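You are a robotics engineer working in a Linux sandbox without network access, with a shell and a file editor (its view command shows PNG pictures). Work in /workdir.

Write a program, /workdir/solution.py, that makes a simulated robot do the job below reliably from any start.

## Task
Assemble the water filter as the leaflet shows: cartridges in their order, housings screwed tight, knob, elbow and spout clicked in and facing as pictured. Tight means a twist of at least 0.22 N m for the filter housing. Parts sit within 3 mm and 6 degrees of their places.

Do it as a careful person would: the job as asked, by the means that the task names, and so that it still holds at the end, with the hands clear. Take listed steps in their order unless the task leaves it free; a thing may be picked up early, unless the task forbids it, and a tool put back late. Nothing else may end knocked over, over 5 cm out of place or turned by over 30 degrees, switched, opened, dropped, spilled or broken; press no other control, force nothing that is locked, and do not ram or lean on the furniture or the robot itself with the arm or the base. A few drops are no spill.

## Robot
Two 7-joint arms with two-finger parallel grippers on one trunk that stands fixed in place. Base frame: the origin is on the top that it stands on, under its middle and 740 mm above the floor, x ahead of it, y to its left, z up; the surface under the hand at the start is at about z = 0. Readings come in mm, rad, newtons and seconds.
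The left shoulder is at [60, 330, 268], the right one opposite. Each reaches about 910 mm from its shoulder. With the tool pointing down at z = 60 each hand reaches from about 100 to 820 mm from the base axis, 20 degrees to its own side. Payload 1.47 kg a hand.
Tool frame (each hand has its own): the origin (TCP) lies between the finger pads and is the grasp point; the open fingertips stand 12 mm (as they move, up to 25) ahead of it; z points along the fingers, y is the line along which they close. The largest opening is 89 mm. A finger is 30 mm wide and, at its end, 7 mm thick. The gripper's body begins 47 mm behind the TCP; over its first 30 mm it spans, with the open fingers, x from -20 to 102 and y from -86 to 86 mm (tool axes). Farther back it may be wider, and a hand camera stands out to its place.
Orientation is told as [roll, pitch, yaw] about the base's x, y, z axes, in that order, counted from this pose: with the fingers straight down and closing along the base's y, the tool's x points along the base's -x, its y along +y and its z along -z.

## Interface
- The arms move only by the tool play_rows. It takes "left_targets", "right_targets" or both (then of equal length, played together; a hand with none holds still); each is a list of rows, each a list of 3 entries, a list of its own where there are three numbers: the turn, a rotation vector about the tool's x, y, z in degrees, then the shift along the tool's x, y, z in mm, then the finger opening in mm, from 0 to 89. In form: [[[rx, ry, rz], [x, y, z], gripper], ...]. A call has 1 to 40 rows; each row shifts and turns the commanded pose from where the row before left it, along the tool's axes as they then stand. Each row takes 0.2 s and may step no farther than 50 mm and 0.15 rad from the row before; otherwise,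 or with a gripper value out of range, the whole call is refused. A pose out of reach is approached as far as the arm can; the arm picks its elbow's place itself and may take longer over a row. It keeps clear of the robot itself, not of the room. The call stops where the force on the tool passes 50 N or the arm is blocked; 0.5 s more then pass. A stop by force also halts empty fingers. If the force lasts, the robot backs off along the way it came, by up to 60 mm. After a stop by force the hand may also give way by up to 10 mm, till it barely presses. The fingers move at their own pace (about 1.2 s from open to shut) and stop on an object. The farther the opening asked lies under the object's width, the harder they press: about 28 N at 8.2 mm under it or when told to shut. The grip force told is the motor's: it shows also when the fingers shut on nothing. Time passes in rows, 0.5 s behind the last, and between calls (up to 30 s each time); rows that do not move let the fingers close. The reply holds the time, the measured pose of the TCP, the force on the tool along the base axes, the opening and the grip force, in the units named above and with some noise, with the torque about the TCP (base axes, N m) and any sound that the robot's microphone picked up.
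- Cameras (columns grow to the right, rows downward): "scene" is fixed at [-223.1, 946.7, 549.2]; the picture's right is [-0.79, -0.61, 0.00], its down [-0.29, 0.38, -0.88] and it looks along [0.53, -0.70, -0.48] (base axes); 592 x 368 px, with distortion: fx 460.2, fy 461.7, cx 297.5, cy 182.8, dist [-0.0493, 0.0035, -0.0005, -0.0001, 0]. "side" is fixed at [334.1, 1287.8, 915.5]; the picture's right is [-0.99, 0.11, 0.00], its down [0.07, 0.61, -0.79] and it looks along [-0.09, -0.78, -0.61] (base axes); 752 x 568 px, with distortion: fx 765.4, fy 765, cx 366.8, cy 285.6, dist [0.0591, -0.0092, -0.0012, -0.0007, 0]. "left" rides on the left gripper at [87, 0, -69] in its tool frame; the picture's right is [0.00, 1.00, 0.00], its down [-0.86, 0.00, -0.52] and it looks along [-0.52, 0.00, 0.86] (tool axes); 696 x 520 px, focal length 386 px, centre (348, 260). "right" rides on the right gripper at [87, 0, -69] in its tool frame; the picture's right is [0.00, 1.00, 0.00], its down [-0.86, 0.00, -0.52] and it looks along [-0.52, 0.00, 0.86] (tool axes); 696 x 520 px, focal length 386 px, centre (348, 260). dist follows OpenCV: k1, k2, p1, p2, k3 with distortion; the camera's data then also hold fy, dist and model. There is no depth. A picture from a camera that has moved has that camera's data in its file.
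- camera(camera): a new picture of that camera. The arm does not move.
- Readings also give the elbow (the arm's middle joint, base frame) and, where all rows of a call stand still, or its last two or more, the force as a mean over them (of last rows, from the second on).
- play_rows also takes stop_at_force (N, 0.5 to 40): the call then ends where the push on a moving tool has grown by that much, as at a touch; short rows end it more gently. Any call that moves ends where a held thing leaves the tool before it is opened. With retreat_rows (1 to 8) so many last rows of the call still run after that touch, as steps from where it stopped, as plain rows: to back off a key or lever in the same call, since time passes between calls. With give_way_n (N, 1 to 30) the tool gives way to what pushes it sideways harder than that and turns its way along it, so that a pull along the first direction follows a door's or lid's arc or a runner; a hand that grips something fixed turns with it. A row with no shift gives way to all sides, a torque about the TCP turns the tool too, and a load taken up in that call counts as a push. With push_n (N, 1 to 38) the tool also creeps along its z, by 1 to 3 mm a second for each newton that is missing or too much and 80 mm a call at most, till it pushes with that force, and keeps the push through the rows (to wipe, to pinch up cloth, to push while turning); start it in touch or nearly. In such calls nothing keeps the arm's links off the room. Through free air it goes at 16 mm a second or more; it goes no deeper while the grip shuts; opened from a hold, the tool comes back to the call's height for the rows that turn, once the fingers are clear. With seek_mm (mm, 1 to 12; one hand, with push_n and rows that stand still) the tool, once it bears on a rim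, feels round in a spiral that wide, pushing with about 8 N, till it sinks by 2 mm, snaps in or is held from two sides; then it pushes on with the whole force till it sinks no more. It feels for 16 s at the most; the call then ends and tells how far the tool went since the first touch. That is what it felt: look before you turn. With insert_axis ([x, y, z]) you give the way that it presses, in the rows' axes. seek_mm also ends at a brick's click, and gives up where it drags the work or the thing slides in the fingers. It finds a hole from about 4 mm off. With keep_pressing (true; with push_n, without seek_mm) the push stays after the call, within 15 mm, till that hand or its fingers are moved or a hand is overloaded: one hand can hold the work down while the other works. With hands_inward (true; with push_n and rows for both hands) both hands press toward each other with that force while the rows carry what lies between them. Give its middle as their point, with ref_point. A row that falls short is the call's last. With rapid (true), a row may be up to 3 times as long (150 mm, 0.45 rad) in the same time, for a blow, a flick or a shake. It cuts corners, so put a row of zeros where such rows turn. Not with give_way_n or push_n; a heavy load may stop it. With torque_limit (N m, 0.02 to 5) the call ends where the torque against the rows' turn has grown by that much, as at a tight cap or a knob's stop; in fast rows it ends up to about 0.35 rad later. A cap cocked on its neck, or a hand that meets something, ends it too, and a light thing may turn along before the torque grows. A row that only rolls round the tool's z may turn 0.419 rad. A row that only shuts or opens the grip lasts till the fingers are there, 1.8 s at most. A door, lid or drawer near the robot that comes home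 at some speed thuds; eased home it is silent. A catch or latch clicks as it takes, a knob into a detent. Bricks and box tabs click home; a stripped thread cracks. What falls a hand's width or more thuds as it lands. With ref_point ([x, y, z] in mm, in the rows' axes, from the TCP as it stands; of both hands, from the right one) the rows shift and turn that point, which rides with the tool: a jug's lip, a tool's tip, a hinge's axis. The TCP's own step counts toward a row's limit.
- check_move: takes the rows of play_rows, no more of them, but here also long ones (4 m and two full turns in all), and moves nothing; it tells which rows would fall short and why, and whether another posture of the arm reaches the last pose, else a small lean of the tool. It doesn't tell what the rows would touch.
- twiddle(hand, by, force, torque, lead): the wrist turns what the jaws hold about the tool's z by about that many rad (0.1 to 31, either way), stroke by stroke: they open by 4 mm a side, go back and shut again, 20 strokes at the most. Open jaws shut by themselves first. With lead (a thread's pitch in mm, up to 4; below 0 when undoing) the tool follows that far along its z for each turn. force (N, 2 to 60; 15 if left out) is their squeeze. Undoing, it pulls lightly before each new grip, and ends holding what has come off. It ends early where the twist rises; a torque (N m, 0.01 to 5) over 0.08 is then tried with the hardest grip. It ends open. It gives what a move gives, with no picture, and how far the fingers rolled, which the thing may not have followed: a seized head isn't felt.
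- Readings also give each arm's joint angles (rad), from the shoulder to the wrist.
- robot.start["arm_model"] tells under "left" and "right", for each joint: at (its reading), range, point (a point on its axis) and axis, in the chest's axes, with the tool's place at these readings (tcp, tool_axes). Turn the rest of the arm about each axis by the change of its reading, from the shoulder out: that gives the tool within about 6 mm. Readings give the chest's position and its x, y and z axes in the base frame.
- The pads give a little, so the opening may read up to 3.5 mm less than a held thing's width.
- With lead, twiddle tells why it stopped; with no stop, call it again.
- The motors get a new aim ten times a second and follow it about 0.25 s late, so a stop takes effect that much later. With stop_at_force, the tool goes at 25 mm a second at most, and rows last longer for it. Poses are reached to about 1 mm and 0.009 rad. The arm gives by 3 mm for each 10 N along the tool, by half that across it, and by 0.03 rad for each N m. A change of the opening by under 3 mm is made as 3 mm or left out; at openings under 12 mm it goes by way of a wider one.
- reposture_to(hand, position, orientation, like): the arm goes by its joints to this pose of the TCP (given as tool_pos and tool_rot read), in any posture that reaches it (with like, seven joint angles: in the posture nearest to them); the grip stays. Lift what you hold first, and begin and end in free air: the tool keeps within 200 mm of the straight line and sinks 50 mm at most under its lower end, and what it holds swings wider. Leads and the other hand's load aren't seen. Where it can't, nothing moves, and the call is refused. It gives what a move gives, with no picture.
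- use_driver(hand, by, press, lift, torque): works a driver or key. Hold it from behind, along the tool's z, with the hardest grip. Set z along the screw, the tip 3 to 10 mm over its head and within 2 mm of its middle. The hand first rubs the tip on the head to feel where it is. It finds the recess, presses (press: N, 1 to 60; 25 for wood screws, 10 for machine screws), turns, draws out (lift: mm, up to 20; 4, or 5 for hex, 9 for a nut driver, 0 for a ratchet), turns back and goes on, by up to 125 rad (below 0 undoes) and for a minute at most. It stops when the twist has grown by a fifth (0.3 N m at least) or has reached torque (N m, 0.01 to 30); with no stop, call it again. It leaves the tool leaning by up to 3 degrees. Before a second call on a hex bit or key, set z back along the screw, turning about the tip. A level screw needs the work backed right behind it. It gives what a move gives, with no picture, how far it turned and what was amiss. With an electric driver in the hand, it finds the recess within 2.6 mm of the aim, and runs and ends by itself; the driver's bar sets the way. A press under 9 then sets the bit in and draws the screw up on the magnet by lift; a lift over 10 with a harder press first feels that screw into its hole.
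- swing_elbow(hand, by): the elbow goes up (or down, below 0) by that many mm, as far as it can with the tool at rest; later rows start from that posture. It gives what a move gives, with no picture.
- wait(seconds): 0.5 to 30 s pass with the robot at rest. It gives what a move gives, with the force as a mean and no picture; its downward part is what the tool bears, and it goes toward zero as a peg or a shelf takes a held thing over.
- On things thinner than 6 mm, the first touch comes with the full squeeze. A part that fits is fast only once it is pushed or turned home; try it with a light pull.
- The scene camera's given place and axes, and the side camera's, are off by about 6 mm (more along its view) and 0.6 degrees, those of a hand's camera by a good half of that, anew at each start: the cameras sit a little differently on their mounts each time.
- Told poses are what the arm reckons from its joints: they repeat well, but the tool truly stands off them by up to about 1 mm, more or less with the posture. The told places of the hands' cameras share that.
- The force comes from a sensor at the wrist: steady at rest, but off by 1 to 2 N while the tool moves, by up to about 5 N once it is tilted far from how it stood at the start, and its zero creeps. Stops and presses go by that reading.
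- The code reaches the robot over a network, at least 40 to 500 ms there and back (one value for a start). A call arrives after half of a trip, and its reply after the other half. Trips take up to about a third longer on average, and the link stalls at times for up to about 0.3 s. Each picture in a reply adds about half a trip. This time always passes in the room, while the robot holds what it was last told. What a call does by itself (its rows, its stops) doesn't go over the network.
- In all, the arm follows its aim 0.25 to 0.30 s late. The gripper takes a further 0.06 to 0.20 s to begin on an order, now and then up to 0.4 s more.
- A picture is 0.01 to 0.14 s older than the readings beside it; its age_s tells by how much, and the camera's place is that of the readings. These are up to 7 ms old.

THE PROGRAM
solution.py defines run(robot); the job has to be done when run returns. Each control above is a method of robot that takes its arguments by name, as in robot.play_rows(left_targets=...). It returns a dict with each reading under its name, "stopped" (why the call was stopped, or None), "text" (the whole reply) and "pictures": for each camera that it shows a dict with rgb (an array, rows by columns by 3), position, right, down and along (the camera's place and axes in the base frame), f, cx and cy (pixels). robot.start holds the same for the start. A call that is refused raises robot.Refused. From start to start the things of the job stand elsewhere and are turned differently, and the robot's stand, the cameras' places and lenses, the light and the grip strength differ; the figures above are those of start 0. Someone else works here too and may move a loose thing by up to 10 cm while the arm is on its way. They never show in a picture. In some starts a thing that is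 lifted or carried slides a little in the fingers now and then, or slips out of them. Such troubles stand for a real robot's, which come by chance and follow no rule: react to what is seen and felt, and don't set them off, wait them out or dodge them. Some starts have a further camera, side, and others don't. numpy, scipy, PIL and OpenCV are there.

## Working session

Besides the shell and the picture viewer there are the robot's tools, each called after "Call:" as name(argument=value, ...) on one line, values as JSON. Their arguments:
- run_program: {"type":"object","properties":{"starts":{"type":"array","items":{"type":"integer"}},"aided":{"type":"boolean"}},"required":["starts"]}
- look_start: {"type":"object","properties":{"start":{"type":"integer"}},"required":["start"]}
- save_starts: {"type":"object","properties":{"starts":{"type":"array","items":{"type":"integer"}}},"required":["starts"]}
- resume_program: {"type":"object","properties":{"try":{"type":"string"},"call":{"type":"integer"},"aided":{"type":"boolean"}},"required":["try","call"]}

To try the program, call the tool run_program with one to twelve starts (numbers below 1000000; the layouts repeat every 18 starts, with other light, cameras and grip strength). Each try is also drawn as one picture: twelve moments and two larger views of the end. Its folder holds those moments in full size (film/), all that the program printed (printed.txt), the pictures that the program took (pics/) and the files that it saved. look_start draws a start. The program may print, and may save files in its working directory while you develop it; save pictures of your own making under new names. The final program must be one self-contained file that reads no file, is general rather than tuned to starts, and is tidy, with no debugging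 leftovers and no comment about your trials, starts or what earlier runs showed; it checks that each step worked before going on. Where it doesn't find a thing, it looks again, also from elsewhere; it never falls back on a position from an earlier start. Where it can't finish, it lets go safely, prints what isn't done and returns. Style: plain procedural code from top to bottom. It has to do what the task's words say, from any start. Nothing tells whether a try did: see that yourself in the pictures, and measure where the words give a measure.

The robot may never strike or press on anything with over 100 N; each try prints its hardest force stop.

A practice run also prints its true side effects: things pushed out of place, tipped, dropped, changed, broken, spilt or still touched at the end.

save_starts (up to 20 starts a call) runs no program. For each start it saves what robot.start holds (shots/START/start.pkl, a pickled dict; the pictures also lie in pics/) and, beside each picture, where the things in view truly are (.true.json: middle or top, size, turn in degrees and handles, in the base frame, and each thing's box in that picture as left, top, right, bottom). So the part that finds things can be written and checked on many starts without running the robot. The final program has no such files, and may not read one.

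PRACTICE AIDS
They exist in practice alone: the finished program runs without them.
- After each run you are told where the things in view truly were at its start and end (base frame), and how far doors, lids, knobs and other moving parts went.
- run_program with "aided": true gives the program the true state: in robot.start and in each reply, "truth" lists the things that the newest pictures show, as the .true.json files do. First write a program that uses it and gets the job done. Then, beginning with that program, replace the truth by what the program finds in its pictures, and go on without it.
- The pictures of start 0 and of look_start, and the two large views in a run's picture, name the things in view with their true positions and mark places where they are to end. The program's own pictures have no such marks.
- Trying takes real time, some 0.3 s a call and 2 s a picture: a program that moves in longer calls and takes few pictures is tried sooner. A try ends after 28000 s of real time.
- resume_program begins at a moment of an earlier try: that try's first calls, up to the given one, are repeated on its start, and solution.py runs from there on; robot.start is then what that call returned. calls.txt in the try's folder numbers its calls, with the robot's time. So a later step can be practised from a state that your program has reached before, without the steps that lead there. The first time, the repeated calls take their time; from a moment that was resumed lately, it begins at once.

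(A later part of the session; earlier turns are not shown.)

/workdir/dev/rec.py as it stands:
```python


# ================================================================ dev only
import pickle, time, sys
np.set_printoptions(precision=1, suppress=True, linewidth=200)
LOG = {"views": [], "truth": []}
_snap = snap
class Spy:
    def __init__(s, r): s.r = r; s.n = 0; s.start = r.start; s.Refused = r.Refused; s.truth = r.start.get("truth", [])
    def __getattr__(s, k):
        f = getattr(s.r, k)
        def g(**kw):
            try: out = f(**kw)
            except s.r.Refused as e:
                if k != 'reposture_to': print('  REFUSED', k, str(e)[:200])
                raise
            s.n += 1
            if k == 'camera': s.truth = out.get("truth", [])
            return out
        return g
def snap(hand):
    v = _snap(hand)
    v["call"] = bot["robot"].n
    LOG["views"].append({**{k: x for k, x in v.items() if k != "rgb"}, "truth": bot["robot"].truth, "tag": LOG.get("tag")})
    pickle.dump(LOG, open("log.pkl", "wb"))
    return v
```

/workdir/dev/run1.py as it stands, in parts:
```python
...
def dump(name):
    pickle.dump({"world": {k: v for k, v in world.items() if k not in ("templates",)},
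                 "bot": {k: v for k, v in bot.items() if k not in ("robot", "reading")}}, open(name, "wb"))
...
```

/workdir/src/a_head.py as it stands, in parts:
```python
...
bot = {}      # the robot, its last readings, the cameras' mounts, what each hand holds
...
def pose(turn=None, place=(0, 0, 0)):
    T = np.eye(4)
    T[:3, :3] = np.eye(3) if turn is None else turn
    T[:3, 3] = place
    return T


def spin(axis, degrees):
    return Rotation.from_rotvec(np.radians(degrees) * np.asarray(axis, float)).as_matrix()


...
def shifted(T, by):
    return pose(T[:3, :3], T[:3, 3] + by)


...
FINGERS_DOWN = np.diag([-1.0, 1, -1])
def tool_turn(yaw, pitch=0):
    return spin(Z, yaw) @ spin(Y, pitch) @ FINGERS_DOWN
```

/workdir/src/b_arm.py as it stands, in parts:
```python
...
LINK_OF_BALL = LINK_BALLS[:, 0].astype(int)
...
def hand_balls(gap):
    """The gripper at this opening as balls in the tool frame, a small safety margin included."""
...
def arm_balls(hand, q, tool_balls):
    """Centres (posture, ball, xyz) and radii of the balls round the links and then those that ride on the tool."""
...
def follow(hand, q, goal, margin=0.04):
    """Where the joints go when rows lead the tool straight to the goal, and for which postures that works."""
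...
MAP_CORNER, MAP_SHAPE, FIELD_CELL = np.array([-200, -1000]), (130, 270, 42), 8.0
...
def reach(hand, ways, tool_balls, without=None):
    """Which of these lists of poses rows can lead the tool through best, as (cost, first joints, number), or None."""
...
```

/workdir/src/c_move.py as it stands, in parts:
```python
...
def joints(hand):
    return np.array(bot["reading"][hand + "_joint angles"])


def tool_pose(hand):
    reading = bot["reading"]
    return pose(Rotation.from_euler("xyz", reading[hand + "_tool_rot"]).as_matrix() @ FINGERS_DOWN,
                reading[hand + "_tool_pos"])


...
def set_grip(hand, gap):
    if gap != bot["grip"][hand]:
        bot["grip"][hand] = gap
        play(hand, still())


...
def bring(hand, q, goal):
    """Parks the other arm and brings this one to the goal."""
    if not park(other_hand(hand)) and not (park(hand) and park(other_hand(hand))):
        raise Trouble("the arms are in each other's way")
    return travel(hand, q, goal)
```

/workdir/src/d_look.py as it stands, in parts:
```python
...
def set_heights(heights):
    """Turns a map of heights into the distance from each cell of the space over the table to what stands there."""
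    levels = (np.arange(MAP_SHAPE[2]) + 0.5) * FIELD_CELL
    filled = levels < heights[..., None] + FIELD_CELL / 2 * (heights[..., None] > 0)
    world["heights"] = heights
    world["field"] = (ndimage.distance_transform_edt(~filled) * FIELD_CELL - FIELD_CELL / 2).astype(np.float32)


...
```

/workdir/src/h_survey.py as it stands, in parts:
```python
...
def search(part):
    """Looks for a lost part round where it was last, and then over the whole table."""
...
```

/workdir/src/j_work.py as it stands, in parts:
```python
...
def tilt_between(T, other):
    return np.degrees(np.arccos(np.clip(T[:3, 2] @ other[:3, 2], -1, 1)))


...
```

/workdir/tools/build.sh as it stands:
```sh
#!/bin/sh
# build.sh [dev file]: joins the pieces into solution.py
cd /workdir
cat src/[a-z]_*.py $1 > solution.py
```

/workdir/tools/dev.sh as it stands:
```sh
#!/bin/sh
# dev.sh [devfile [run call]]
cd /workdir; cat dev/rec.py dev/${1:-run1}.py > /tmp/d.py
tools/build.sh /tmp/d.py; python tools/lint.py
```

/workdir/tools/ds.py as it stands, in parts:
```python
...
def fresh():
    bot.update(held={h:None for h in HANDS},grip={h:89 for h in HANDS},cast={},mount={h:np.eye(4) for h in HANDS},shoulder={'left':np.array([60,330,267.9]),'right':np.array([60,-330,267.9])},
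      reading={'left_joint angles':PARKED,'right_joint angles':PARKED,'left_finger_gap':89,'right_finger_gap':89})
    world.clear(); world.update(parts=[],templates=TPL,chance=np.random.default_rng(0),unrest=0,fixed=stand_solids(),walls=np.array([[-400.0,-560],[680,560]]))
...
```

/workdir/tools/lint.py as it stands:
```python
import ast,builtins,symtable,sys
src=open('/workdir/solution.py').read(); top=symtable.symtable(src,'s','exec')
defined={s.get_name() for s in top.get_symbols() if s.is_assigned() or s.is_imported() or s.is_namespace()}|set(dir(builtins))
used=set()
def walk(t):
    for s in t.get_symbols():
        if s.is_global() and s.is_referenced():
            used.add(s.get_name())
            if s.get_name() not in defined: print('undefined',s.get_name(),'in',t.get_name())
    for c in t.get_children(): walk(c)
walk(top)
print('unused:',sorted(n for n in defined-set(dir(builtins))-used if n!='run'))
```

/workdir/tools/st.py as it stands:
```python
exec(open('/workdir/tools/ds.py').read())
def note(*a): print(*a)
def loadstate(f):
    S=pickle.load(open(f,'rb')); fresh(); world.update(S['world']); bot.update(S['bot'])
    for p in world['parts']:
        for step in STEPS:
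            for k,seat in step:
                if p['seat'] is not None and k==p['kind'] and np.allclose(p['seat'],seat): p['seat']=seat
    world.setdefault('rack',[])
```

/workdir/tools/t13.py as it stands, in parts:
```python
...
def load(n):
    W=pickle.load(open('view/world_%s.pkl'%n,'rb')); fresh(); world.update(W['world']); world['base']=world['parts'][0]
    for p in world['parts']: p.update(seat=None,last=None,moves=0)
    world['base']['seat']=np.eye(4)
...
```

View /workdir/runs/029_start0/film.png

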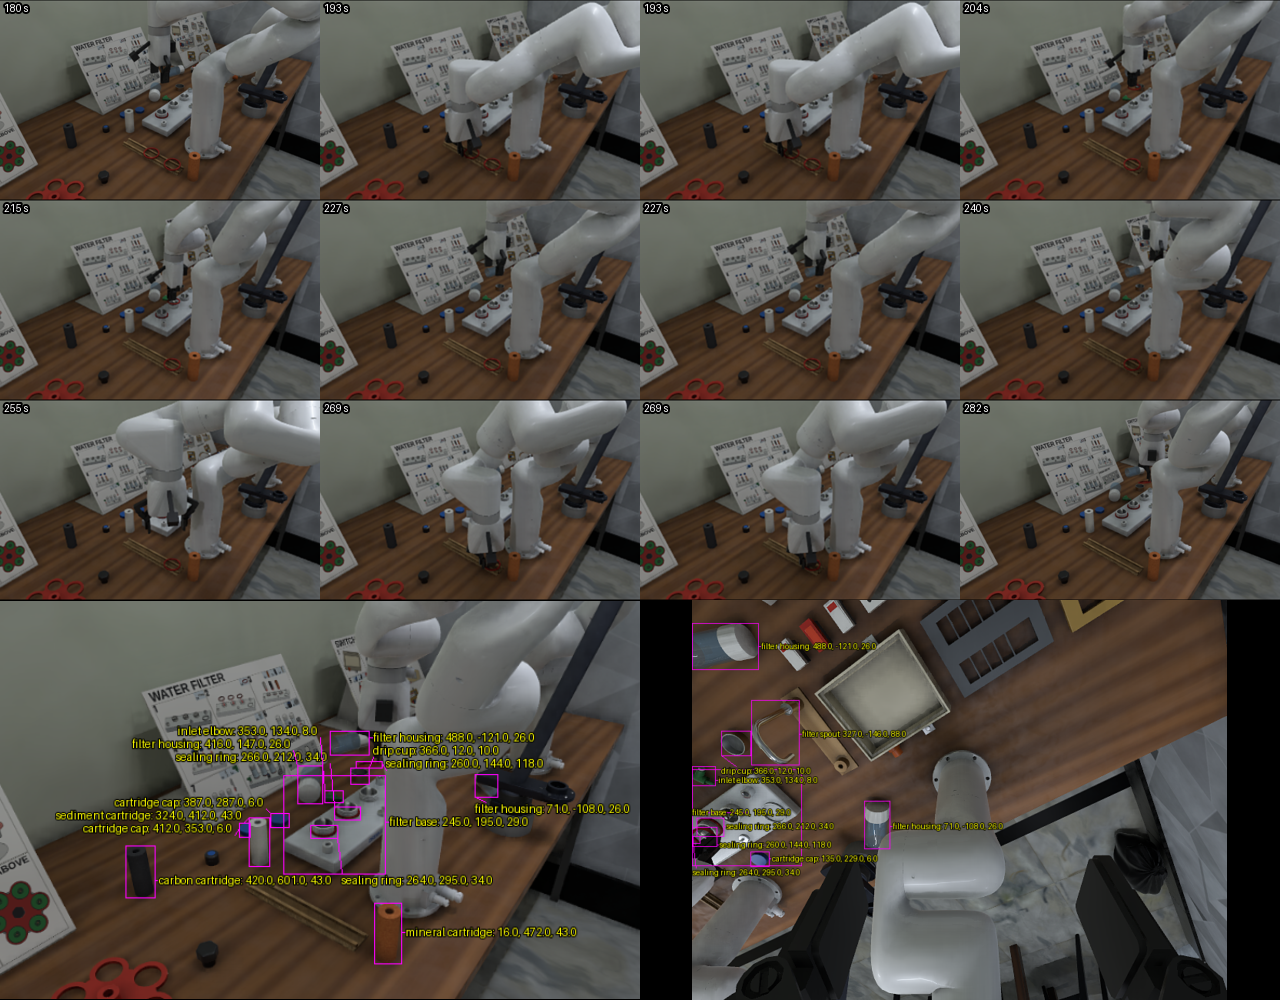

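```bash
cd /workdir && ls runs/029_start0 runs/029_start0/film; grep -v '^ *$' runs/029_start0/printed.txt | head -20
```

```text
runs/029_start0:
calls.txt
film
film.png
log.pkl
pics
printed.txt
solution.py

runs/029_start0/film:
00_180s.png
01_193s.png
02_193s.png
03_204s.png
04_215s.png
05_227s.png
06_227s.png
07_240s.png
08_255s.png
09_269s.png
10_269s.png
11_282s.png
resuming /workdir/runs/021_start0/state_105.pkl 0
#109 t186 look_again ring 0.96 [-0.0 -0.1 0.2] 0.28
#113 t198 grip ring 10.00 [-0.8 0.8 -0.4]
#117 t204 in hand ring 0.52 0.74 [1.7 -0.0 -0.7] [1.0 -1.3 0.3]
#117 t204 aim ring [-0.0 -0.2 -0.1] [-0.9 -1.1 -1.2]
#120 t209 in hand ring 0.74 0.74 [-0.0 -0.0 0.0] [0.0 -0.0 -0.0]
#120 t209 aim ring [-0.1 -0.0 -0.0] [-0.8 -0.9 -1.1]
#125 t215   over [-0.1 0.7 0.4]
#126 t217   felt 0 [0.0 0.0 0.0] 0.41 [-0.4 -0.0 0.4]
#127 t218 released at [-3.2 2.0 -0.7] [0.9 -0.5 0.0]
   truth [266.0, 212.0, 34.0] 0 -6.0
#145 t244 shares [7.1 2.8 3.1 3.4 3.6 3.9 3.7 3.4 3.5 3.0 2.9 3.2 2.8 3.0 3.2 2.9 3.6 3.5 2.9 3.1 3.1 2.7 3.0 2.8 3.1]
   truth [266.0, 212.0, 34.0] 0 -6.0
#152 t257 look_again ring 0.97 [0.2 0.6 0.2] 0.21
#156 t269 grip ring 8.80 [0.2 0.4 -0.5]
the ring slipped out of the left hand
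Traceback (most recent call last):
  File "<string>", line 50, in run
  File "solution.py", line 1893, in run
    assemble()
```

```bash
cd /workdir && grep -v '^ *$' runs/026_start10/printed.txt | cut -c1-900; python tools/t24.py
```

```text
resuming /workdir/runs/025_start10/state_214.pkl 0
#215 t394 == MOVE black cartridge left seat 3.38 lean 30>30 [158.4 344.1 42.7] -> [332.0 186.0 32.1]
#218 t399 look_again black cartridge 0.93 [0.0 -0.3 -0.0] 0.16
["left hand out of reach, approached as far as the arm can: row 19 (row 19: the arm would meet the robot's body; short by 4.0 mm and 0.0 rad)"] [ 0.2 -0.7  0.1  2.7 -0.1  1.6 -0.3] [ 0.2 -0.7  0.1  3.  -0.1  1.4 -0.3] [173.1 334.5 107.3]
left hand would fall short: row 1, 2, 3 (row 1: the arm would meet the robot's body; short by 5.0 mm and 0.0 rad; no clear posture reaches the last pose from here; it does with the tool turned by [-0.384, 0.227, 0.262] rad about the base axes)
the left hand was stopped: out of reach
Not in place: black cartridge, orange cartridge, cap, cap, cap, housing, housing, housing, knob, cup, elbow, spout
#223 t411 END
025_start10 [197.8 321.3 191.8] [-0.44  0.25 -0.86] [ 0.75 -0.43 -0.5 ]
0 [197.8 321.3 191.8] q [ 0.19 -0.72  0.08  2.74 -0.09  1.62 -0.27] stand gap by link {2: 152, 3: 152, 4: 155, 5: 152, 6: 57} tool ball 14
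  pairs {(6, 0): 58, (6, 1): 81, (6, 2): 244, (6, 3): 196, (5, 0): 155, (5, 1): 163, (5, 2): 234, (4, 0): 150, (4, 1): 104, (3, 0): 166, (3, 1): 64}
60 [180.87 330.96 135.05] q [ 0.19 -0.72  0.07  2.91 -0.1   1.45 -0.26] stand gap by link {2: 152, 3: 152, 4: 155, 5: 152, 6: 39} tool ball 14
  pairs {(6, 0): 40, (6, 1): 89, (6, 2): 255, (6, 3): 205, (5, 0): 106, (5, 1): 117, (5, 2): 218, (4, 0): 110, (4, 1): 74, (3, 0): 139, (3, 1): 60}
110 [166.77 339.01  87.77] q [ 0.17 -0.66  0.06  3.04 -0.12  1.27 -0.25] stand gap by link {2: 152, 3: 152, 4: 154, 5: 128, 6: 24} tool ball 14
  pairs {(6, 0): 27, (6, 1): 97, (6, 2): 270, (6, 3): 213, (5, 0): 69, (5, 1): 84, (5, 2): 207, (4, 0): 81, (4, 1): 52, (3, 0): 119, (3, 1): 51}
120 [163.94 340.62  78.31] q [ 0.17 -0.64  0.06  3.06 -0.12  1.23 -0.25] stand gap by link {2: 152, 3: 152, 4: 145, 5: 122, 6: 21} tool ball 14
  pairs {(6, 0): 22, (6, 1): 98, (6, 2): 274, (6, 3): 215, (5, 0): 62, (5, 1): 78, (5, 2): 205, (4, 0): 76, (4, 1): 48, (3, 0): 116, (3, 1): 49}
025_start5 [192.3 385.1 145.2] [-0.43 -0.25 -0.87] [ 0.75  0.43 -0.5 ]
0 [192.3 385.1 145.2] q [-0.38 -0.59 -0.07  2.81  0.01  1.45  0.09] stand gap by link {2: 152, 3: 152, 4: 155, 5: 152, 6: 70} tool ball 44
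  pairs {(6, 0): 72, (6, 1): 108, (6, 2): 261, (6, 3): 206, (5, 0): 139, (5, 1): 159, (5, 2): 228, (4, 0): 133, (4, 1): 93, (3, 0): 156, (3, 1): 64}
60 [175.51 375.41  88.42] q [-0.38 -0.53 -0.07  2.95  0.01  1.24  0.09] stand gap by link {2: 152, 3: 152, 4: 155, 5: 152, 6: 51} tool ball 44
  pairs {(6, 0): 53, (6, 1): 103, (6, 2): 278, (6, 3): 214, (5, 0): 95, (5, 1): 119, (5, 2): 215, (4, 0): 98, (4, 1): 67, (3, 0): 133, (3, 1): 58}
110 [161.53 367.33  41.1 ] q [-0.37 -0.4  -0.08  3.05  0.02  1.01  0.08] stand gap by link {2: 152, 3: 152, 4: 119, 5: 110, 6: 22} tool ball 44
  pairs {(6, 0): 36, (6, 1): 113, (6, 2): 298, (6, 3): 221, (5, 0): 67, (5, 1): 93, (5, 2): 207, (4, 0): 76, (4, 1): 50, (3, 0): 118, (3, 1): 50}
120 [158.73 365.72  31.63] q [-0.37 -0.36 -0.08  3.06  0.02  0.96  0.07] stand gap by link {2: 152, 3: 152, 4: 111, 5: 101, 6: 14} tool ball 44
  pairs {(6, 0): 35, (6, 1): 117, (6, 2): 301, (6, 3): 221, (5, 0): 63, (5, 1): 89, (5, 2): 206, (4, 0): 72, (4, 1): 48, (3, 0): 116, (3, 1): 48}
up 18 q [-0.37 -0.46 -0.07  3.05  0.02  1.07  0.08] stand gap by link {2: 152, 3: 152, 4: 122, 5: 113, 6: 26} tool ball 44
  pairs {(6, 0): 31, (6, 1): 106, (6, 2): 292, (6, 3): 219, (5, 0): 66, (5, 1): 91, (5, 2): 206, (4, 0): 74, (4, 1): 49, (3, 0): 117, (3, 1): 49}
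up 120 q [-0.38 -0.8  -0.06  2.9   0.01  1.56  0.11] stand gap by link {2: 152, 3: 152, 4: 155, 5: 152, 6: 31} tool ball 44
  pairs {(6, 0): 32, (6, 1): 73, (6, 2): 239, (6, 3): 200, (5, 0): 111, (5, 1): 133, (5, 2): 220, (4, 0): 111, (4, 1): 77, (3, 0): 141, (3, 1): 61}
```

```bash
cd /workdir && cat > dev/x3.py <<'EOF'
exec(open('/workdir/dev/run1.py').read())
import re
def survey(): pass
def assemble():
    rng = np.random.default_rng(1); out = []; hand = "left"; S = bot["shoulder"][hand]
    for trial in range(70):
        az = rng.uniform(-100, 110); lean = rng.choice([0, 0, 0, 15, 30, 45]); yaw = rng.uniform(-180, 180)
        d = spin(Z, az) @ X
        if trial % 2: yaw = az + rng.uniform(-50, 50)
        T = pose(tool_turn(yaw, lean * rng.choice([1, -1])), np.r_[S[:2], 330] + d * 300)
        f = reach(hand, [[T]], hand_balls(89))
        if not f or not bring(hand, f[1], T): continue
        for z, gap in ((25, 22), (80, 45), (150, 62)):
            T = tool_pose(hand); R = T[:3, :3]
            rows = [[[0, 0, 0], (R.T @ ((z - T[2, 3]) * Z - 60 * d)).tolist(), gap]] + [[[0, 0, 0], (R.T @ (-5 * d)).tolist(), gap]] * 39
            set_grip(hand, gap)
            text = bot["robot"].check_move(left_targets=rows)["text"]
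            out.append(dict(q=joints(hand), T=T, d=d, z=z, gap=gap, text=text, other=joints("right")))
        pickle.dump(out, open("probe.pkl", "wb"))
    print(len(out))
INSPECT = False
EOF
tools/dev.sh x3 >/dev/null
```

```text
(no output)
```

Call:
run_program(starts=[0], aided=true)

```text
start 0: the program ran to its end; ended at 438 s after 341 calls; force stops 0; side effects: none; picture: runs/030_start0/film.png
truly, at the start (base frame, mm): filter base middle [245.0, 195.0, 29.0], turned -90.0 degrees; sealing ring middle [87.0, 475.0, 13.0], turned 89.0 degrees; sediment cartridge middle [324.0, 412.0, 43.0], turned 39.0 degrees; cartridge cap middle [412.0, 353.0, 6.0], turned 79.0 degrees; sealing ring middle [170.0, 474.0, 13.0], turned 89.0 degrees; carbon cartridge middle [420.0, 601.0, 43.0], turned -13.0 degrees; cartridge cap middle [135.0, 229.0, 6.0], turned -2.0 degrees; sealing ring middle [253.0, 473.0, 13.0], turned 89.0 degrees; mineral cartridge middle [16.0, 472.0, 43.0], turned 65.0 degrees; cartridge cap middle [387.0, 287.0, 6.0], turned -178.0 degrees; drip cup middle [366.0, 12.0, 10.0], turned 165.0 degrees; filter housing middle [416.0, 147.0, 26.0], turned 124.0 degrees; filter housing middle [488.0, -121.0, 26.0], turned -112.0 degrees; filter housing middle [71.0, -108.0, 26.0], turned -42.0 degrees; filter spout middle [327.0, -146.0, 88.0], turned -94.0 degrees; inlet elbow middle [353.0, 134.0, 8.0], turned 112.0 degrees
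truly, at the end (base frame, mm): filter base middle [245.0, 195.0, 29.0], turned -90.0 degrees; sealing ring middle [87.0, 475.0, 13.0], turned 89.0 degrees; sediment cartridge middle [324.0, 412.0, 43.0], turned 39.0 degrees; cartridge cap middle [412.0, 353.0, 6.0], turned 79.0 degrees; sealing ring middle [170.0, 474.0, 13.0], turned 89.0 degrees; carbon cartridge middle [420.0, 601.0, 43.0], turned -13.0 degrees; cartridge cap middle [135.0, 229.0, 6.0], turned -2.0 degrees; sealing ring middle [253.0, 473.0, 13.0], turned 89.0 degrees; mineral cartridge middle [16.0, 472.0, 43.0], turned 65.0 degrees; cartridge cap middle [387.0, 287.0, 6.0], turned -178.0 degrees; drip cup middle [366.0, 12.0, 10.0], turned 165.0 degrees; filter housing middle [416.0, 147.0, 26.0], turned 124.0 degrees; filter housing middle [488.0, -121.0, 26.0], turned -112.0 degrees; filter housing middle [71.0, -108.0, 26.0], turned -42.0 degrees; filter spout middle [327.0, -146.0, 88.0], turned -94.0 degrees; inlet elbow middle [353.0, 134.0, 8.0], turned 112.0 degrees
```

```bash
cd /workdir && cat > tools/t27.py <<'EOF'
exec(open('/workdir/tools/st.py').read())
import re
fresh(); set_heights(np.zeros(MAP_SHAPE[:2]))
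P=pickle.load(open('runs/030_start0/probe.pkl','rb')); print(len(P)); print(P[0]['text'][:400])
rows=[]
for p in P:
    m=re.search(r'\(row (\d+): ([^;)]*)(?:; short by ([\d.]+) mm)?',p['text'])
    if not m: continue
    k=int(m[1]); why=m[2]; short=float(m[3] or 0)
    if k==1 or 'body' not in why: rows.append((why[:30],k,None)); continue
    T=p['T']; q=p['q']; goal=shifted(T,(p['z']-T[2,3])*Z-60*p['d'])
    for s in np.linspace(0,1,8)[1:]: q,_=follow('left',q,T+(goal-T)*s)
    for j in range(2,k+1): q,fine=follow('left',q,shifted(goal,-5*(j-1)*p['d']),-1)
    balls=hand_balls(p['gap']); c,r=arm_balls('left',q,balls); c=c[0]; link=np.r_[LINK_OF_BALL,np.full(len(balls),6)]
    G=np.linalg.norm(c[:,None]-c,axis=2)-r[:,None]-r
    g={(a,b):round(G[link==a][:,link==b].min()) for a,b in ((6,0),(6,1),(6,2),(6,3),(5,0),(5,1),(4,0),(4,1),(3,0),(3,1))}
    near=G[link==6][:,link<=1].min(1); b=near.argmin()
    S=bot['shoulder']['left']; tcp=np.linalg.norm((shifted(goal,-5*(k-1)*p['d'])[:3,3]-S)[:2])
    print('z%3d gap%d k%2d short%4.1f lean%3.0f'%(p['z'],p['gap'],k,short,tilt_between(T,pose(FINGERS_DOWN))),'dir',(T[:3,:3].T@-p['d']).round(1),'tcp%4.0f'%tcp,'ball',b,'body',round(near[:13].min()),'fing',round(near[13:].min()),*list(g.values())[1:],'q4 %.2f'%q[0,3])
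from collections import Counter; print(Counter((w,k==1) for w,k,_ in rows))
EOF
python tools/t27.py | sort -k1,2 -s | cut -c1-150 | head -120
```

```text
141
Counter({('joint 2, 4 at its end (1 is at', False): 18, ("the arm would meet the robot's", True): 13, ('joint 4, 7 at its end (1 is at', False): 6, ('
left hand would fall short: row 28, 29, 30, 31, 32, 33, 34, 35, 36, 37, 38, 39, 40 (row 28: the arm would meet the robot's body; short by 5.0 mm and 0
z 25 gap22 k28 short 5.0 lean 30 dir [-0.6 -0.7  0.4] tcp 105 ball 70 body 44 fing 34 61 292 217 31 3 2 -16 92 -5 q4 3.07
z 25 gap22 k27 short 5.0 lean 15 dir [-0.9 -0.4  0.2] tcp 110 ball 10 body 25 fing 42 90 288 222 0 18 -1 7 83 17 q4 3.28
z 25 gap22 k14 short 4.0 lean  0 dir [-0.1 -1.  -0. ] tcp 174 ball 71 body 67 fing 65 101 294 222 -2 11 -7 4 80 13 q4 3.27
z 25 gap22 k29 short 3.0 lean 45 dir [0.6 0.4 0.6] tcp 100 ball 11 body 20 fing 25 49 191 160 119 77 53 0 137 27 q4 2.75
z 25 gap22 k14 short 5.0 lean  0 dir [-0.8 -0.6  0. ] tcp 175 ball 10 body 69 fing 87 99 299 222 -3 5 -13 -1 78 9 q4 3.26
z 25 gap22 k14 short 5.0 lean  0 dir [ 0.3  1.  -0. ] tcp 175 ball 43 body 68 fing 67 102 296 222 -3 8 -11 1 79 11 q4 3.27
z 25 gap22 k14 short 5.0 lean  0 dir [1.  0.2 0. ] tcp 175 ball 11 body 16 fing 104 129 300 222 1 56 36 11 86 21 q4 3.26
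z 25 gap22 k14 short 4.0 lean  0 dir [0.8 0.6 0. ] tcp 175 ball 11 body 41 fing 87 122 300 221 -1 41 28 8 84 18 q4 3.27
z 25 gap22 k11 short 3.0 lean 15 dir [0.9 0.3 0.3] tcp 190 ball 11 body 56 fing 122 75 288 216 72 30 14 -24 112 1 q4 2.91
z 25 gap22 k 5 short 4.0 lean 30 dir [ 0.6  0.7 -0.3] tcp 220 ball 0 body 69 fing 104 69 297 207 -32 -38 -20 -67 59 -51 q4 3.30
z 25 gap22 k14 short 4.0 lean  0 dir [-0.9 -0.5 -0. ] tcp 175 ball 10 body 67 fing 90 97 299 222 -3 2 -16 -2 77 7 q4 3.25
z 25 gap22 k14 short 5.0 lean  0 dir [ 0.9  0.3 -0. ] tcp 175 ball 11 body 22 fing 99 116 300 221 -1 30 17 6 83 17 q4 3.29
z 25 gap22 k11 short 5.0 lean 15 dir [-0.4 -0.9 -0.1] tcp 190 ball 2 body 71 fing 78 90 298 219 -17 -18 -11 -23 69 -14 q4 3.27
z 25 gap22 k13 short 5.0 lean 15 dir [0.9 0.2 0.3] tcp 180 ball 11 body 46 fing 113 73 286 216 62 21 5 -27 107 -3 q4 2.95
z 25 gap22 k21 short 7.0 lean 45 dir [ 0.1 -1.  -0.1] tcp 140 ball 71 body 38 fing 29 123 302 222 61 105 27 41 112 45 q4 3.09
z 25 gap22 k30 short 6.0 lean 45 dir [-0.3  0.9  0.3] tcp  95 ball 39 body 34 fing 19 101 303 221 51 38 75 26 109 32 q4 3.01
z 25 gap22 k14 short 4.0 lean  0 dir [1.  0.3 0. ] tcp 175 ball 11 body 20 fing 101 124 300 221 -1 45 30 9 85 19 q4 3.27
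z 25 gap22 k14 short 5.0 lean  0 dir [-0.6  0.8  0. ] tcp 175 ball 3 body 72 fing 75 107 300 221 -1 36 25 7 84 18 q4 3.28
z 25 gap22 k 8 short 4.0 lean  0 dir [ 1. -0. -0.] tcp 205 ball 11 body 43 fing 138 90 308 222 21 -1 -12 -17 87 -6 q4 3.11
z 25 gap22 k28 short 5.0 lean 30 dir [0.6 0.7 0.3] tcp 105 ball 11 body 12 fing 32 78 291 222 45 79 45 35 105 40 q4 3.13
z 25 gap22 k 8 short 4.0 lean  0 dir [ 1. -0.  0.] tcp 205 ball 11 body 43 fing 138 91 308 222 21 0 -11 -15 87 -4 q4 3.12
z 25 gap22 k30 short 3.0 lean 45 dir [ 0.7 -0.2  0.7] tcp  95 ball 11 body 15 fing 23 52 235 185 109 68 50 -3 132 22 q4 2.78
z 25 gap22 k25 short 5.0 lean 15 dir [0.7 0.7 0.2] tcp 120 ball 11 body 14 fing 40 82 291 223 3 27 3 7 84 18 q4 3.28
z 25 gap22 k14 short 4.0 lean  0 dir [-0.9  0.5  0. ] tcp 175 ball 10 body 67 fing 91 93 299 222 -3 3 -15 -2 78 8 q4 3.25
z 25 gap22 k 9 short 7.0 lean  0 dir [ 1.  -0.1 -0. ] tcp 200 ball 11 body 40 fing 131 107 307 221 18 13 7 7 88 15 q4 3.16
z 25 gap22 k14 short 4.0 lean  0 dir [-0.5 -0.9  0. ] tcp 175 ball 4 body 70 fing 70 102 299 222 -2 8 -10 1 79 11 q4 3.26
z 25 gap22 k14 short 5.0 lean  0 dir [ 0.8  0.6 -0. ] tcp 175 ball 11 body 40 fing 87 111 300 221 1 20 4 7 84 17 q4 3.28
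z 25 gap22 k14 short 4.0 lean  0 dir [0.9 0.3 0. ] tcp 175 ball 11 body 23 fing 100 114 300 221 2 26 11 8 84 18 q4 3.28
z 25 gap22 k19 short 4.0 lean 45 dir [-0.3 -0.9 -0.3] tcp 150 ball 71 body 32 fing 30 74 301 223 -16 -36 12 -48 71 -34 q4 3.21
z 25 gap22 k14 short 5.0 lean  0 dir [ 0.9  0.5 -0. ] tcp 175 ball 11 body 32 fing 92 113 300 221 1 23 8 7 83 17 q4 3.28
z 25 gap22 k14 short 4.0 lean  0 dir [0.6 0.8 0. ] tcp 175 ball 11 body 71 fing 74 112 300 221 3 22 6 8 84 18 q4 3.28
z 25 gap22 k14 short 4.0 lean  0 dir [0.1 1.  0. ] tcp 175 ball 43 body 68 fing 66 94 294 222 -3 3 -16 -2 77 8 q4 3.26
z 25 gap22 k 8 short 4.0 lean  0 dir [ 1.  0. -0.] tcp 205 ball 11 body 43 fing 138 88 308 223 21 -3 -16 -20 87 -8 q4 3.11
z 25 gap22 k14 short 4.0 lean  0 dir [-0.9  0.5  0. ] tcp 175 ball 10 body 67 fing 92 115 300 221 -1 36 24 7 84 18 q4 3.28
z 80 gap45 k26 short 8.0 lean 30 dir [-0.6 -0.7  0.4] tcp 115 ball 10 body 24 fing 31 24 257 205 54 32 34 11 106 19 q4 3.00
z 80 gap45 k27 short 3.0 lean 15 dir [-0.9 -0.4  0.2] tcp 110 ball 10 body 25 fing 34 55 257 212 20 36 22 21 94 29 q4 3.21
z 80 gap45 k25 short 4.0 lean 45 dir [0.6 0.4 0.6] tcp 120 ball 11 body -2 fing 41 -2 173 151 123 82 80 25 147 36 q4 2.68
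z 80 gap45 k16 short 6.0 lean  0 dir [1.  0.2 0. ] tcp 165 ball 11 body 7 fing 94 85 265 219 7 59 39 15 89 24 q4 3.24
z 80 gap45 k19 short 4.0 lean 15 dir [0.9 0.3 0.3] tcp 150 ball 11 body 17 fing 77 21 228 204 48 18 12 -7 101 3 q4 3.01
z 80 gap45 k17 short 6.0 lean  0 dir [ 0.9  0.3 -0. ] tcp 160 ball 11 body 7 fing 84 70 261 219 2 32 19 9 85 19 q4 3.27
z 80 gap45 k20 short 5.0 lean 15 dir [0.9 0.2 0.3] tcp 145 ball 11 body 12 fing 73 22 226 203 43 15 9 -8 99 2 q4 3.03
z 80 gap45 k21 short 5.0 lean 45 dir [ 0.1 -1.  -0.1] tcp 139 ball 71 body 38 fing 17 81 285 216 52 95 35 39 108 42 q4 3.11
z 80 gap45 k26 short 4.0 lean 45 dir [-0.3  0.9  0.3] tcp 115 ball 39 body 51 fing 31 85 283 215 70 58 87 39 119 45 q4 2.95
z 80 gap45 k16 short 4.0 lean  0 dir [ 1.   0.3 -0. ] tcp 165 ball 11 body 10 fing 91 80 268 220 6 50 34 13 88 22 q4 3.25
z 80 gap45 k11 short 4.0 lean  0 dir [ 1. -0. -0.] tcp 190 ball 11 body 28 fing 124 70 279 220 21 10 5 0 89 8 q4 3.13
z 80 gap45 k26 short 5.0 lean 30 dir [0.6 0.7 0.3] tcp 115 ball 11 body 22 fing 31 40 253 215 64 96 66 48 116 48 q4 3.06
z 80 gap45 k11 short 5.0 lean  0 dir [ 1. -0.  0.] tcp 190 ball 11 body 28 fing 124 70 279 220 22 11 6 1 89 10 q4 3.13
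z 80 gap45 k27 short 3.0 lean 45 dir [ 0.7 -0.2  0.7] tcp 110 ball 11 body 2 fing 37 2 214 176 118 77 72 17 139 27 q4 2.74
z 80 gap45 k26 short 4.0 lean 15 dir [0.7 0.7 0.2] tcp 115 ball 11 body 10 fing 31 31 239 213 18 41 22 18 92 27 q4 3.22
z 80 gap45 k10 short 5.0 lean  0 dir [ 1.  -0.1 -0. ] tcp 195 ball 11 body 35 fing 125 88 292 222 26 24 20 19 93 26 q4 3.14
z 80 gap45 k15 short 4.0 lean  0 dir [0.9 0.3 0. ] tcp 170 ball 11 body 18 fing 94 73 274 221 14 35 23 16 90 25 q4 3.23
z 80 gap45 k20 short 6.0 lean 45 dir [-0.3 -0.9 -0.3] tcp 145 ball 71 body 28 fing 14 59 272 216 -13 -22 13 -26 73 -16 q4 3.23
z 80 gap45 k11 short 4.0 lean  0 dir [ 1.  0. -0.] tcp 190 ball 11 body 28 fing 124 68 278 219 21 8 3 -2 88 7 q4 3.13
z150 gap62 k26 short 4.0 lean 30 dir [-0.6 -0.7  0.4] tcp 115 ball 10 body -6 fing 26 -6 222 183 89 74 79 45 128 50 q4 2.89
z150 gap62 k30 short 7.0 lean 15 dir [-0.9 -0.4  0.2] tcp  95 ball 10 body 0 fing 21 21 217 193 63 76 65 47 115 48 q4 3.06
z150 gap62 k21 short 7.0 lean  0 dir [-0.1 -1.  -0. ] tcp 140 ball 71 body 28 fing 9 44 233 192 42 53 45 37 105 41 q4 3.12
z150 gap62 k16 short 3.0 lean 45 dir [0.6 0.4 0.6] tcp 165 ball 11 body -6 fing 57 -6 165 135 163 121 142 69 180 64 q4 2.49
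z150 gap62 k27 short 5.0 lean  0 dir [-0.8 -0.6 -0. ] tcp 110 ball 10 body -14 fing 24 3 206 186 32 43 35 30 100 36 q4 3.15
z150 gap62 k21 short 4.0 lean  0 dir [ 0.3  1.  -0. ] tcp 140 ball 43 body 21 fing 13 21 237 196 41 50 43 35 104 41 q4 3.12
z150 gap62 k16 short 3.0 lean  0 dir [1.  0.2 0. ] tcp 165 ball 11 body 8 fing 95 54 229 210 57 100 77 46 114 47 q4 3.07
z150 gap62 k24 short 7.0 lean  0 dir [0.8 0.6 0. ] tcp 125 ball 11 body -8 fing 35 8 205 199 38 69 56 33 103 38 q4 3.14
z150 gap62 k15 short 4.0 lean 15 dir [0.9 0.3 0.3] tcp 170 ball 11 body -31 fing 71 -31 203 184 103 77 73 36 132 41 q4 2.83
z150 gap62 k17 short 7.0 lean 30 dir [ 0.6  0.7 -0.3] tcp 160 ball 1 body 11 fing 32 48 215 189 -17 -15 5 -16 71 -7 q4 3.27
z150 gap62 k26 short 4.0 lean  0 dir [-0.9 -0.5 -0. ] tcp 115 ball 10 body -11 fing 32 5 210 189 33 43 35 30 100 36 q4 3.15
z150 gap62 k12 short 3.0 lean 15 dir [ 0.9  0.3 -0.2] tcp 185 ball 11 body 16 fing 97 55 234 213 14 45 38 18 92 27 q4 3.22
z150 gap62 k19 short 7.0 lean  0 dir [ 0.9  0.3 -0. ] tcp 150 ball 11 body 0 fing 75 22 216 208 48 71 61 39 108 42 q4 3.11
z150 gap62 k22 short 5.0 lean 15 dir [-0.4 -0.9 -0.1] tcp 135 ball 71 body 13 fing 5 32 215 188 17 18 29 15 90 23 q4 3.17
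z150 gap62 k16 short 5.0 lean 15 dir [0.9 0.2 0.3] tcp 165 ball 11 body -31 fing 66 -31 202 184 99 74 71 35 130 41 q4 2.85
z150 gap62 k23 short 5.0 lean  0 dir [0.2 1.  0. ] tcp 130 ball 43 body 20 fing 2 37 224 189 40 63 53 34 104 38 q4 3.14
z150 gap62 k21 short 6.0 lean 45 dir [ 0.1 -1.  -0.1] tcp 139 ball 71 body 36 fing 11 52 252 203 75 116 61 53 120 51 q4 3.03
z150 gap62 k27 short 3.0 lean 45 dir [-0.3  0.9  0.3] tcp 110 ball 25 body 45 fing 17 48 250 201 91 81 103 55 130 58 q4 2.89
z150 gap62 k18 short 4.0 lean  0 dir [ 1.   0.3 -0. ] tcp 155 ball 11 body 2 fing 83 38 222 209 51 86 68 41 110 44 q4 3.10
z150 gap62 k27 short 8.0 lean  0 dir [-0.6  0.8  0. ] tcp 110 ball 40 body 3 fing 1 37 208 188 33 62 50 29 101 35 q4 3.16
z150 gap62 k17 short 5.0 lean  0 dir [ 1. -0. -0.] tcp 160 ball 11 body -4 fing 62 15 212 204 49 45 43 32 105 38 q4 3.06
z150 gap62 k26 short 4.0 lean 30 dir [0.6 0.7 0.3] tcp 115 ball 11 body 0 fing 26 12 212 197 100 130 99 70 135 59 q4 2.94
z150 gap62 k17 short 4.0 lean  0 dir [ 1. -0.  0.] tcp 160 ball 11 body -4 fing 62 15 212 203 49 45 43 33 106 39 q4 3.06
z150 gap62 k18 short 4.0 lean  0 dir [ 0.9 -0.3 -0. ] tcp 155 ball 11 body 4 fing 46 35 223 204 46 46 43 34 105 39 q4 3.08
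z150 gap62 k26 short 5.0 lean 45 dir [ 0.7 -0.2  0.7] tcp 115 ball 11 body -39 fing 35 -39 196 165 121 81 106 38 151 43 q4 2.67
z150 gap62 k27 short 5.0 lean 15 dir [0.7 0.7 0.2] tcp 110 ball 11 body -24 fing 25 -17 199 192 65 85 68 48 116 49 q4 3.06
z150 gap62 k26 short 8.0 lean  0 dir [-0.9  0.5  0. ] tcp 115 ball 10 body 1 fing 22 15 218 190 33 43 36 30 100 37 q4 3.15
z150 gap62 k18 short 7.0 lean  0 dir [ 1.  -0.1 -0. ] tcp 155 ball 11 body -3 fing 62 33 216 206 47 50 46 36 106 42 q4 3.09
z150 gap62 k25 short 5.0 lean  0 dir [-0.5 -0.9  0. ] tcp 120 ball 71 body 9 fing 1 15 217 192 35 46 38 32 101 38 q4 3.14
z150 gap62 k23 short 4.0 lean  0 dir [ 0.8  0.6 -0. ] tcp 130 ball 11 body -13 fing 39 -3 201 197 41 56 47 34 104 38 q4 3.14
z150 gap62 k18 short 4.0 lean  0 dir [0.9 0.3 0. ] tcp 155 ball 11 body 3 fing 80 21 221 209 53 69 60 41 110 44 q4 3.10
z150 gap62 k20 short 5.0 lean 45 dir [-0.3 -0.9 -0.3] tcp 145 ball 71 body 27 fing 9 37 240 195 12 -1 36 -5 87 4 q4 3.14
z150 gap62 k21 short 4.0 lean  0 dir [ 0.9  0.5 -0. ] tcp 140 ball 11 body -7 fing 55 7 210 203 45 62 52 36 106 40 q4 3.13
z150 gap62 k25 short 6.0 lean  0 dir [0.6 0.8 0. ] tcp 120 ball 11 body -2 fing 7 -2 215 193 38 55 45 32 102 37 q4 3.15
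z150 gap62 k21 short 6.0 lean  0 dir [0.1 1.  0. ] tcp 140 ball 43 body 23 fing 9 35 231 191 41 48 41 34 104 40 q4 3.11
z150 gap62 k16 short 5.0 lean  0 dir [ 1.  0. -0.] tcp 165 ball 11 body -3 fing 66 12 215 204 51 45 45 31 106 37 q4 3.05
z150 gap62 k20 short 3.0 lean  0 dir [ 0.9 -0.5 -0. ] tcp 145 ball 11 body 10 fing 39 37 227 201 43 49 43 35 104 41 q4 3.11
z150 gap62 k26 short 5.0 lean  0 dir [-0.9  0.5 -0. ] tcp 115 ball 10 body 1 fing 35 44 216 195 35 63 52 30 101 36 q4 3.16
z150 gap62 k18 short 5.0 lean  0 dir [ 0.9 -0.4  0. ] tcp 155 ball 11 body 10 fing 66 62 228 209 51 63 56 41 110 44 q4 3.10
```

```bash
cd /workdir && cat > dev/x3.py <<'EOF'
exec(open('/workdir/dev/run1.py').read())
import re
def survey(): pass
def assemble():
    out = []; S = bot["shoulder"]["left"]
    for hand, az, leans in (("right", -55, (0, 20, 40, 60, 80)), ("left", 0, (30, 45, 60, 80))):
      for lean, roll in product(leans, (0, 90, 180)):
        d = spin(Z, az) @ X
        T = pose(tool_turn(az, lean) @ spin(Z, roll), np.r_[S[:2], 330] + d * 260)
        f = reach(hand, [[T]], hand_balls(89))
        if not f or not bring(hand, f[1], T): print("no", hand, lean, roll); continue
        for gap, zs in ((44, (15, 30, 50, 70, 90, 110, 140, 180)), (80, (50, 90))):
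          set_grip(hand, gap)
          for z in zs:
            T = tool_pose(hand); R = T[:3, :3]
            rows = [[[0, 0, 0], (R.T @ ((z - T[2, 3]) * Z - 90 * d)).tolist(), gap]] + [[[0, 0, 0], (R.T @ (-2.5 * d)).tolist(), gap]] * 39
            text = bot["robot"].check_move(**{hand + "_targets": rows})["text"]
            out.append(dict(hand=hand, lean=lean, roll=roll, q=joints(hand), T=T, d=d, z=z, gap=gap, text=text))
        pickle.dump(out, open("probe.pkl", "wb"))
    print(len(out))
INSPECT = False
EOF
tools/dev.sh x3 >/dev/null
```

```text
(no output)
```

Call:
run_program(starts=[0], aided=true)

```text
start 0: the program ran to its end; ended at 250 s after 349 calls; force stops 0; side effects: none; picture: runs/031_start0/film.png
truly, at the start (base frame, mm): filter base middle [245.0, 195.0, 29.0], turned -90.0 degrees; sealing ring middle [87.0, 475.0, 13.0], turned 89.0 degrees; sediment cartridge middle [324.0, 412.0, 43.0], turned 39.0 degrees; cartridge cap middle [412.0, 353.0, 6.0], turned 79.0 degrees; sealing ring middle [170.0, 474.0, 13.0], turned 89.0 degrees; carbon cartridge middle [420.0, 601.0, 43.0], turned -13.0 degrees; cartridge cap middle [135.0, 229.0, 6.0], turned -2.0 degrees; sealing ring middle [253.0, 473.0, 13.0], turned 89.0 degrees; mineral cartridge middle [16.0, 472.0, 43.0], turned 65.0 degrees; cartridge cap middle [387.0, 287.0, 6.0], turned -178.0 degrees; drip cup middle [366.0, 12.0, 10.0], turned 165.0 degrees; filter housing middle [416.0, 147.0, 26.0], turned 124.0 degrees; filter housing middle [488.0, -121.0, 26.0], turned -112.0 degrees; filter housing middle [71.0, -108.0, 26.0], turned -42.0 degrees; filter spout middle [327.0, -146.0, 88.0], turned -94.0 degrees; inlet elbow middle [353.0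, 134.0, 8.0], turned 112.0 degrees
truly, at the end (base frame, mm): filter base middle [245.0, 195.0, 29.0], turned -90.0 degrees; sealing ring middle [87.0, 475.0, 13.0], turned 89.0 degrees; sediment cartridge middle [324.0, 412.0, 43.0], turned 39.0 degrees; cartridge cap middle [412.0, 353.0, 6.0], turned 79.0 degrees; sealing ring middle [170.0, 474.0, 13.0], turned 89.0 degrees; carbon cartridge middle [420.0, 601.0, 43.0], turned -13.0 degrees; cartridge cap middle [135.0, 229.0, 6.0], turned -2.0 degrees; sealing ring middle [253.0, 473.0, 13.0], turned 89.0 degrees; mineral cartridge middle [16.0, 472.0, 43.0], turned 65.0 degrees; cartridge cap middle [387.0, 287.0, 6.0], turned -178.0 degrees; drip cup middle [366.0, 12.0, 10.0], turned 165.0 degrees; filter housing middle [416.0, 147.0, 26.0], turned 124.0 degrees; filter housing middle [488.0, -121.0, 26.0], turned -112.0 degrees; filter housing middle [71.0, -108.0, 26.0], turned -42.0 degrees; filter spout middle [327.0, -146.0, 88.0], turned -94.0 degrees; inlet elbow middle [353.0, 134.0, 8.0], turned 112.0 degrees
```

```bash
cd /workdir && grep -v '^ *$' runs/031_start0/printed.txt; cat > tools/t28.py <<'EOF'
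import pickle,re,numpy as np
P=pickle.load(open('runs/031_start0/probe.pkl','rb'))
last=None
for p in P:
    key=(p['hand'],p['lean'],p['roll'])
    if key!=last: print('\n',*key,'z',p['T'][:3,2].round(1),'x',p['T'][:3,0].round(1),end=' : '); last=key
    m=re.search(r'\(row (\d+): ([^;)]*)(?:; short by ([\d.]+) mm)?',p['text'])
    print('%3.0f%s'%(170-2.5*(int(m[1])-1),'' if 'body' in m[2] else 'j') if m else '---',end=' ')
EOF
python tools/t28.py
```

```text
no left 60 180
260
Not in place: ring, ring, ring, white cartridge, black cartridge, orange cartridge, cap, cap, cap, housing, housing, housing, knob, cup, elbow, spout
#349 t250 END

 right 0 0 z [ 0.  0. -1.] x [-0.6  0.8  0. ] : 170j 170j 170j 170j 170j 170j 170j 170j 170j 170j 
 right 0 90 z [ 0. -0. -1.] x [0.8 0.6 0. ] : 170j 170j 170j 170j 170j 170j 170j 170j 170j 170j 
 right 0 180 z [ 0.  0. -1.] x [ 0.6 -0.8  0. ] : 170j 170j 170j 170j 170j 170j 170j 170j 170j 170j 
 right 20 0 z [-0.2  0.3 -0.9] x [-0.5  0.8  0.3] : 170j 170j 170j 170j 170j 170j 170j 170j 170j 170j 
 right 20 90 z [-0.2  0.3 -0.9] x [ 0.8  0.6 -0. ] : 122 118 110j 122j 128j 130j 148j 170j 125 128j 
 right 20 180 z [-0.2  0.3 -0.9] x [ 0.5 -0.8 -0.3] :  85j  90j  98j 108j 120j 140j 150j 158j  98j 120j 
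 right 40 0 z [-0.4  0.5 -0.8] x [-0.4  0.6  0.6] :  92  92 100 100 148j 160j 165j 165j  92 148j 
 right 40 90 z [-0.4  0.5 -0.8] x [0.8 0.6 0. ] : 105 110 110 110 110  98 140j 160j 120 108 
 right 40 180 z [-0.4  0.5 -0.8] x [ 0.4 -0.6 -0.6] :  75  88  98  98  98  92j 118j 125j  88  88 
 right 60 0 z [-0.5  0.7 -0.5] x [-0.3  0.4  0.9] :  75 100 102 102 102j 115j 128j 125j  90 102j 
 right 60 90 z [-0.5  0.7 -0.5] x [ 0.8  0.6 -0. ] : 105 110 110 110  98  98 115j 130j 112 100 
 right 60 180 z [-0.5  0.7 -0.5] x [ 0.3 -0.4 -0.9] :  78 100 102 102 100  90  90  92j  90  85 
 right 80 0 z [-0.6  0.8 -0.2] x [-0.1  0.1  1. ] : --- 100 100 100  98  92  88j  88j  88  85 
 right 80 90 z [-0.6  0.8 -0.2] x [ 0.8  0.6 -0. ] : 102 102 102 102  95  95  90 118j  98  88 
 right 80 180 z [-0.6  0.8 -0.2] x [ 0.1 -0.1 -1. ] : ---  98  98 100  98  92  88  82j  85  82 
 left 30 0 z [-0.5  0.  -0.9] x [-0.9  0.   0.5] : 122 122 120 115 112 112 115 110 120 112 
 left 30 90 z [-0.5  0.  -0.9] x [ 0.  1. -0.] : 120 120 120 120 118 110 110 105 132 120 
 left 30 180 z [-0.5  0.  -0.9] x [ 0.9  0.  -0.5] :  85  92 102 102 102  92  92  92  90  90 
 left 45 0 z [-0.7  0.  -0.7] x [-0.7  0.   0.7] :  92  95 105 105 105  95  95  88  92  92 
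 left 45 90 z [-0.7 -0.  -0.7] x [-0.  1. -0.] : 115 118 118 118 115 108 108  98 125 115 
 left 45 180 z [-0.7 -0.  -0.7] x [ 0.7 -0.  -0.7] :  82  98 105 105 105  95  95  88  90  90 
 left 60 0 z [-0.9 -0.  -0.5] x [-0.5 -0.   0.9] :  80 105 105 105 105  95  95  85  90  85 
 left 60 90 z [-0.9  0.  -0.5] x [0. 1. 0.] : 112 115 115 115 105 105 105  92 118 108 
 left 80 0 z [-1.  -0.  -0.2] x [-0.2  0.   1. ] : --- 102 102 102 102  98  92  88  88  85 
 left 80 90 z [-1.   0.  -0.2] x [0. 1. 0.] : 110 110 110 108 100 100  98  90 102  92 
 left 80 180 z [-1.   0.  -0.2] x [ 0.2 -0.  -1. ] : --- 102 102 102 102  98  92  88  85  82 
```

```bash
cd /workdir && ls shots tools; cat > tools/t29.py <<'EOF'
import json,glob,numpy as np
for s in range(18):
    T={}
    for f in glob.glob(f'/workdir/shots/{s}/pics/*.true.json'):
        J=json.load(open(f)); J=J if isinstance(J,list) else J.get('things',J.get('truth'))
        for t in J: T[t['name'],tuple(np.round(np.array(t['centre'])/5))]=t
    near=sorted((round(min(np.hypot(t['centre'][0]-60,t['centre'][1]-y) for y in (330,-330))),t['name'].split()[-1],[round(x) for x in t['centre'][:2]]) for t in T.values())
    print(s,len(T),[n for n in near if n[0]<150])
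EOF
python tools/t29.py
```

```text
shots:
0
1
10
11
12
13
14
15
16
17
2
3
4
5
6
7
8
9

tools:
arm.py
arm2.py
build.sh
col.py
col2.py
common.py
crop.py
dev.sh
ds.py
ed.py
fitbase.py
gam.py
geo.py
gt.py
last.sh
leaf.py
lg.sh
lint.py
log.sh
pics.py
pl.sh
rect.py
sheet.py
st.py
t1.py
t10.py
t11.py
t12.py
t13.py
t14.py
t2.py
t20.py
t21.py
t22.py
t23.py
t24.py
t25.py
t26.py
t27.py
t28.py
t3.py
t4.py
t5.py
t6.py
t7.py
t8.py
t9.py
tr.sh
0 16 [(126, 'cap', [135, 229]), (147, 'ring', [87, 475]), (149, 'cartridge', [16, 472])]
1 16 []
2 16 [(117, 'cap', [134, 240]), (142, 'housing', [150, -220])]
3 16 [(136, 'cartridge', [190, 371]), (142, 'cap', [148, 219])]
4 16 [(123, 'housing', [40, -209])]
5 16 [(130, 'cartridge', [161, 248])]
6 16 [(105, 'ring', [156, 373])]
7 16 []
8 16 [(115, 'cartridge', [114, 432]), (136, 'cap', [186, 279])]
9 16 [(107, 'cap', [127, 247])]
10 16 [(100, 'cartridge', [159, 344])]
11 16 [(142, 'ring', [156, 435])]
12 16 []
13 16 [(114, 'ring', [161, 383])]
14 16 []
15 16 [(113, 'cartridge', [143, 407])]
16 16 [(105, 'elbow', [95, -231]), (111, 'cartridge', [42, 220]), (130, 'ring', [189, 343])]
17 16 []
```

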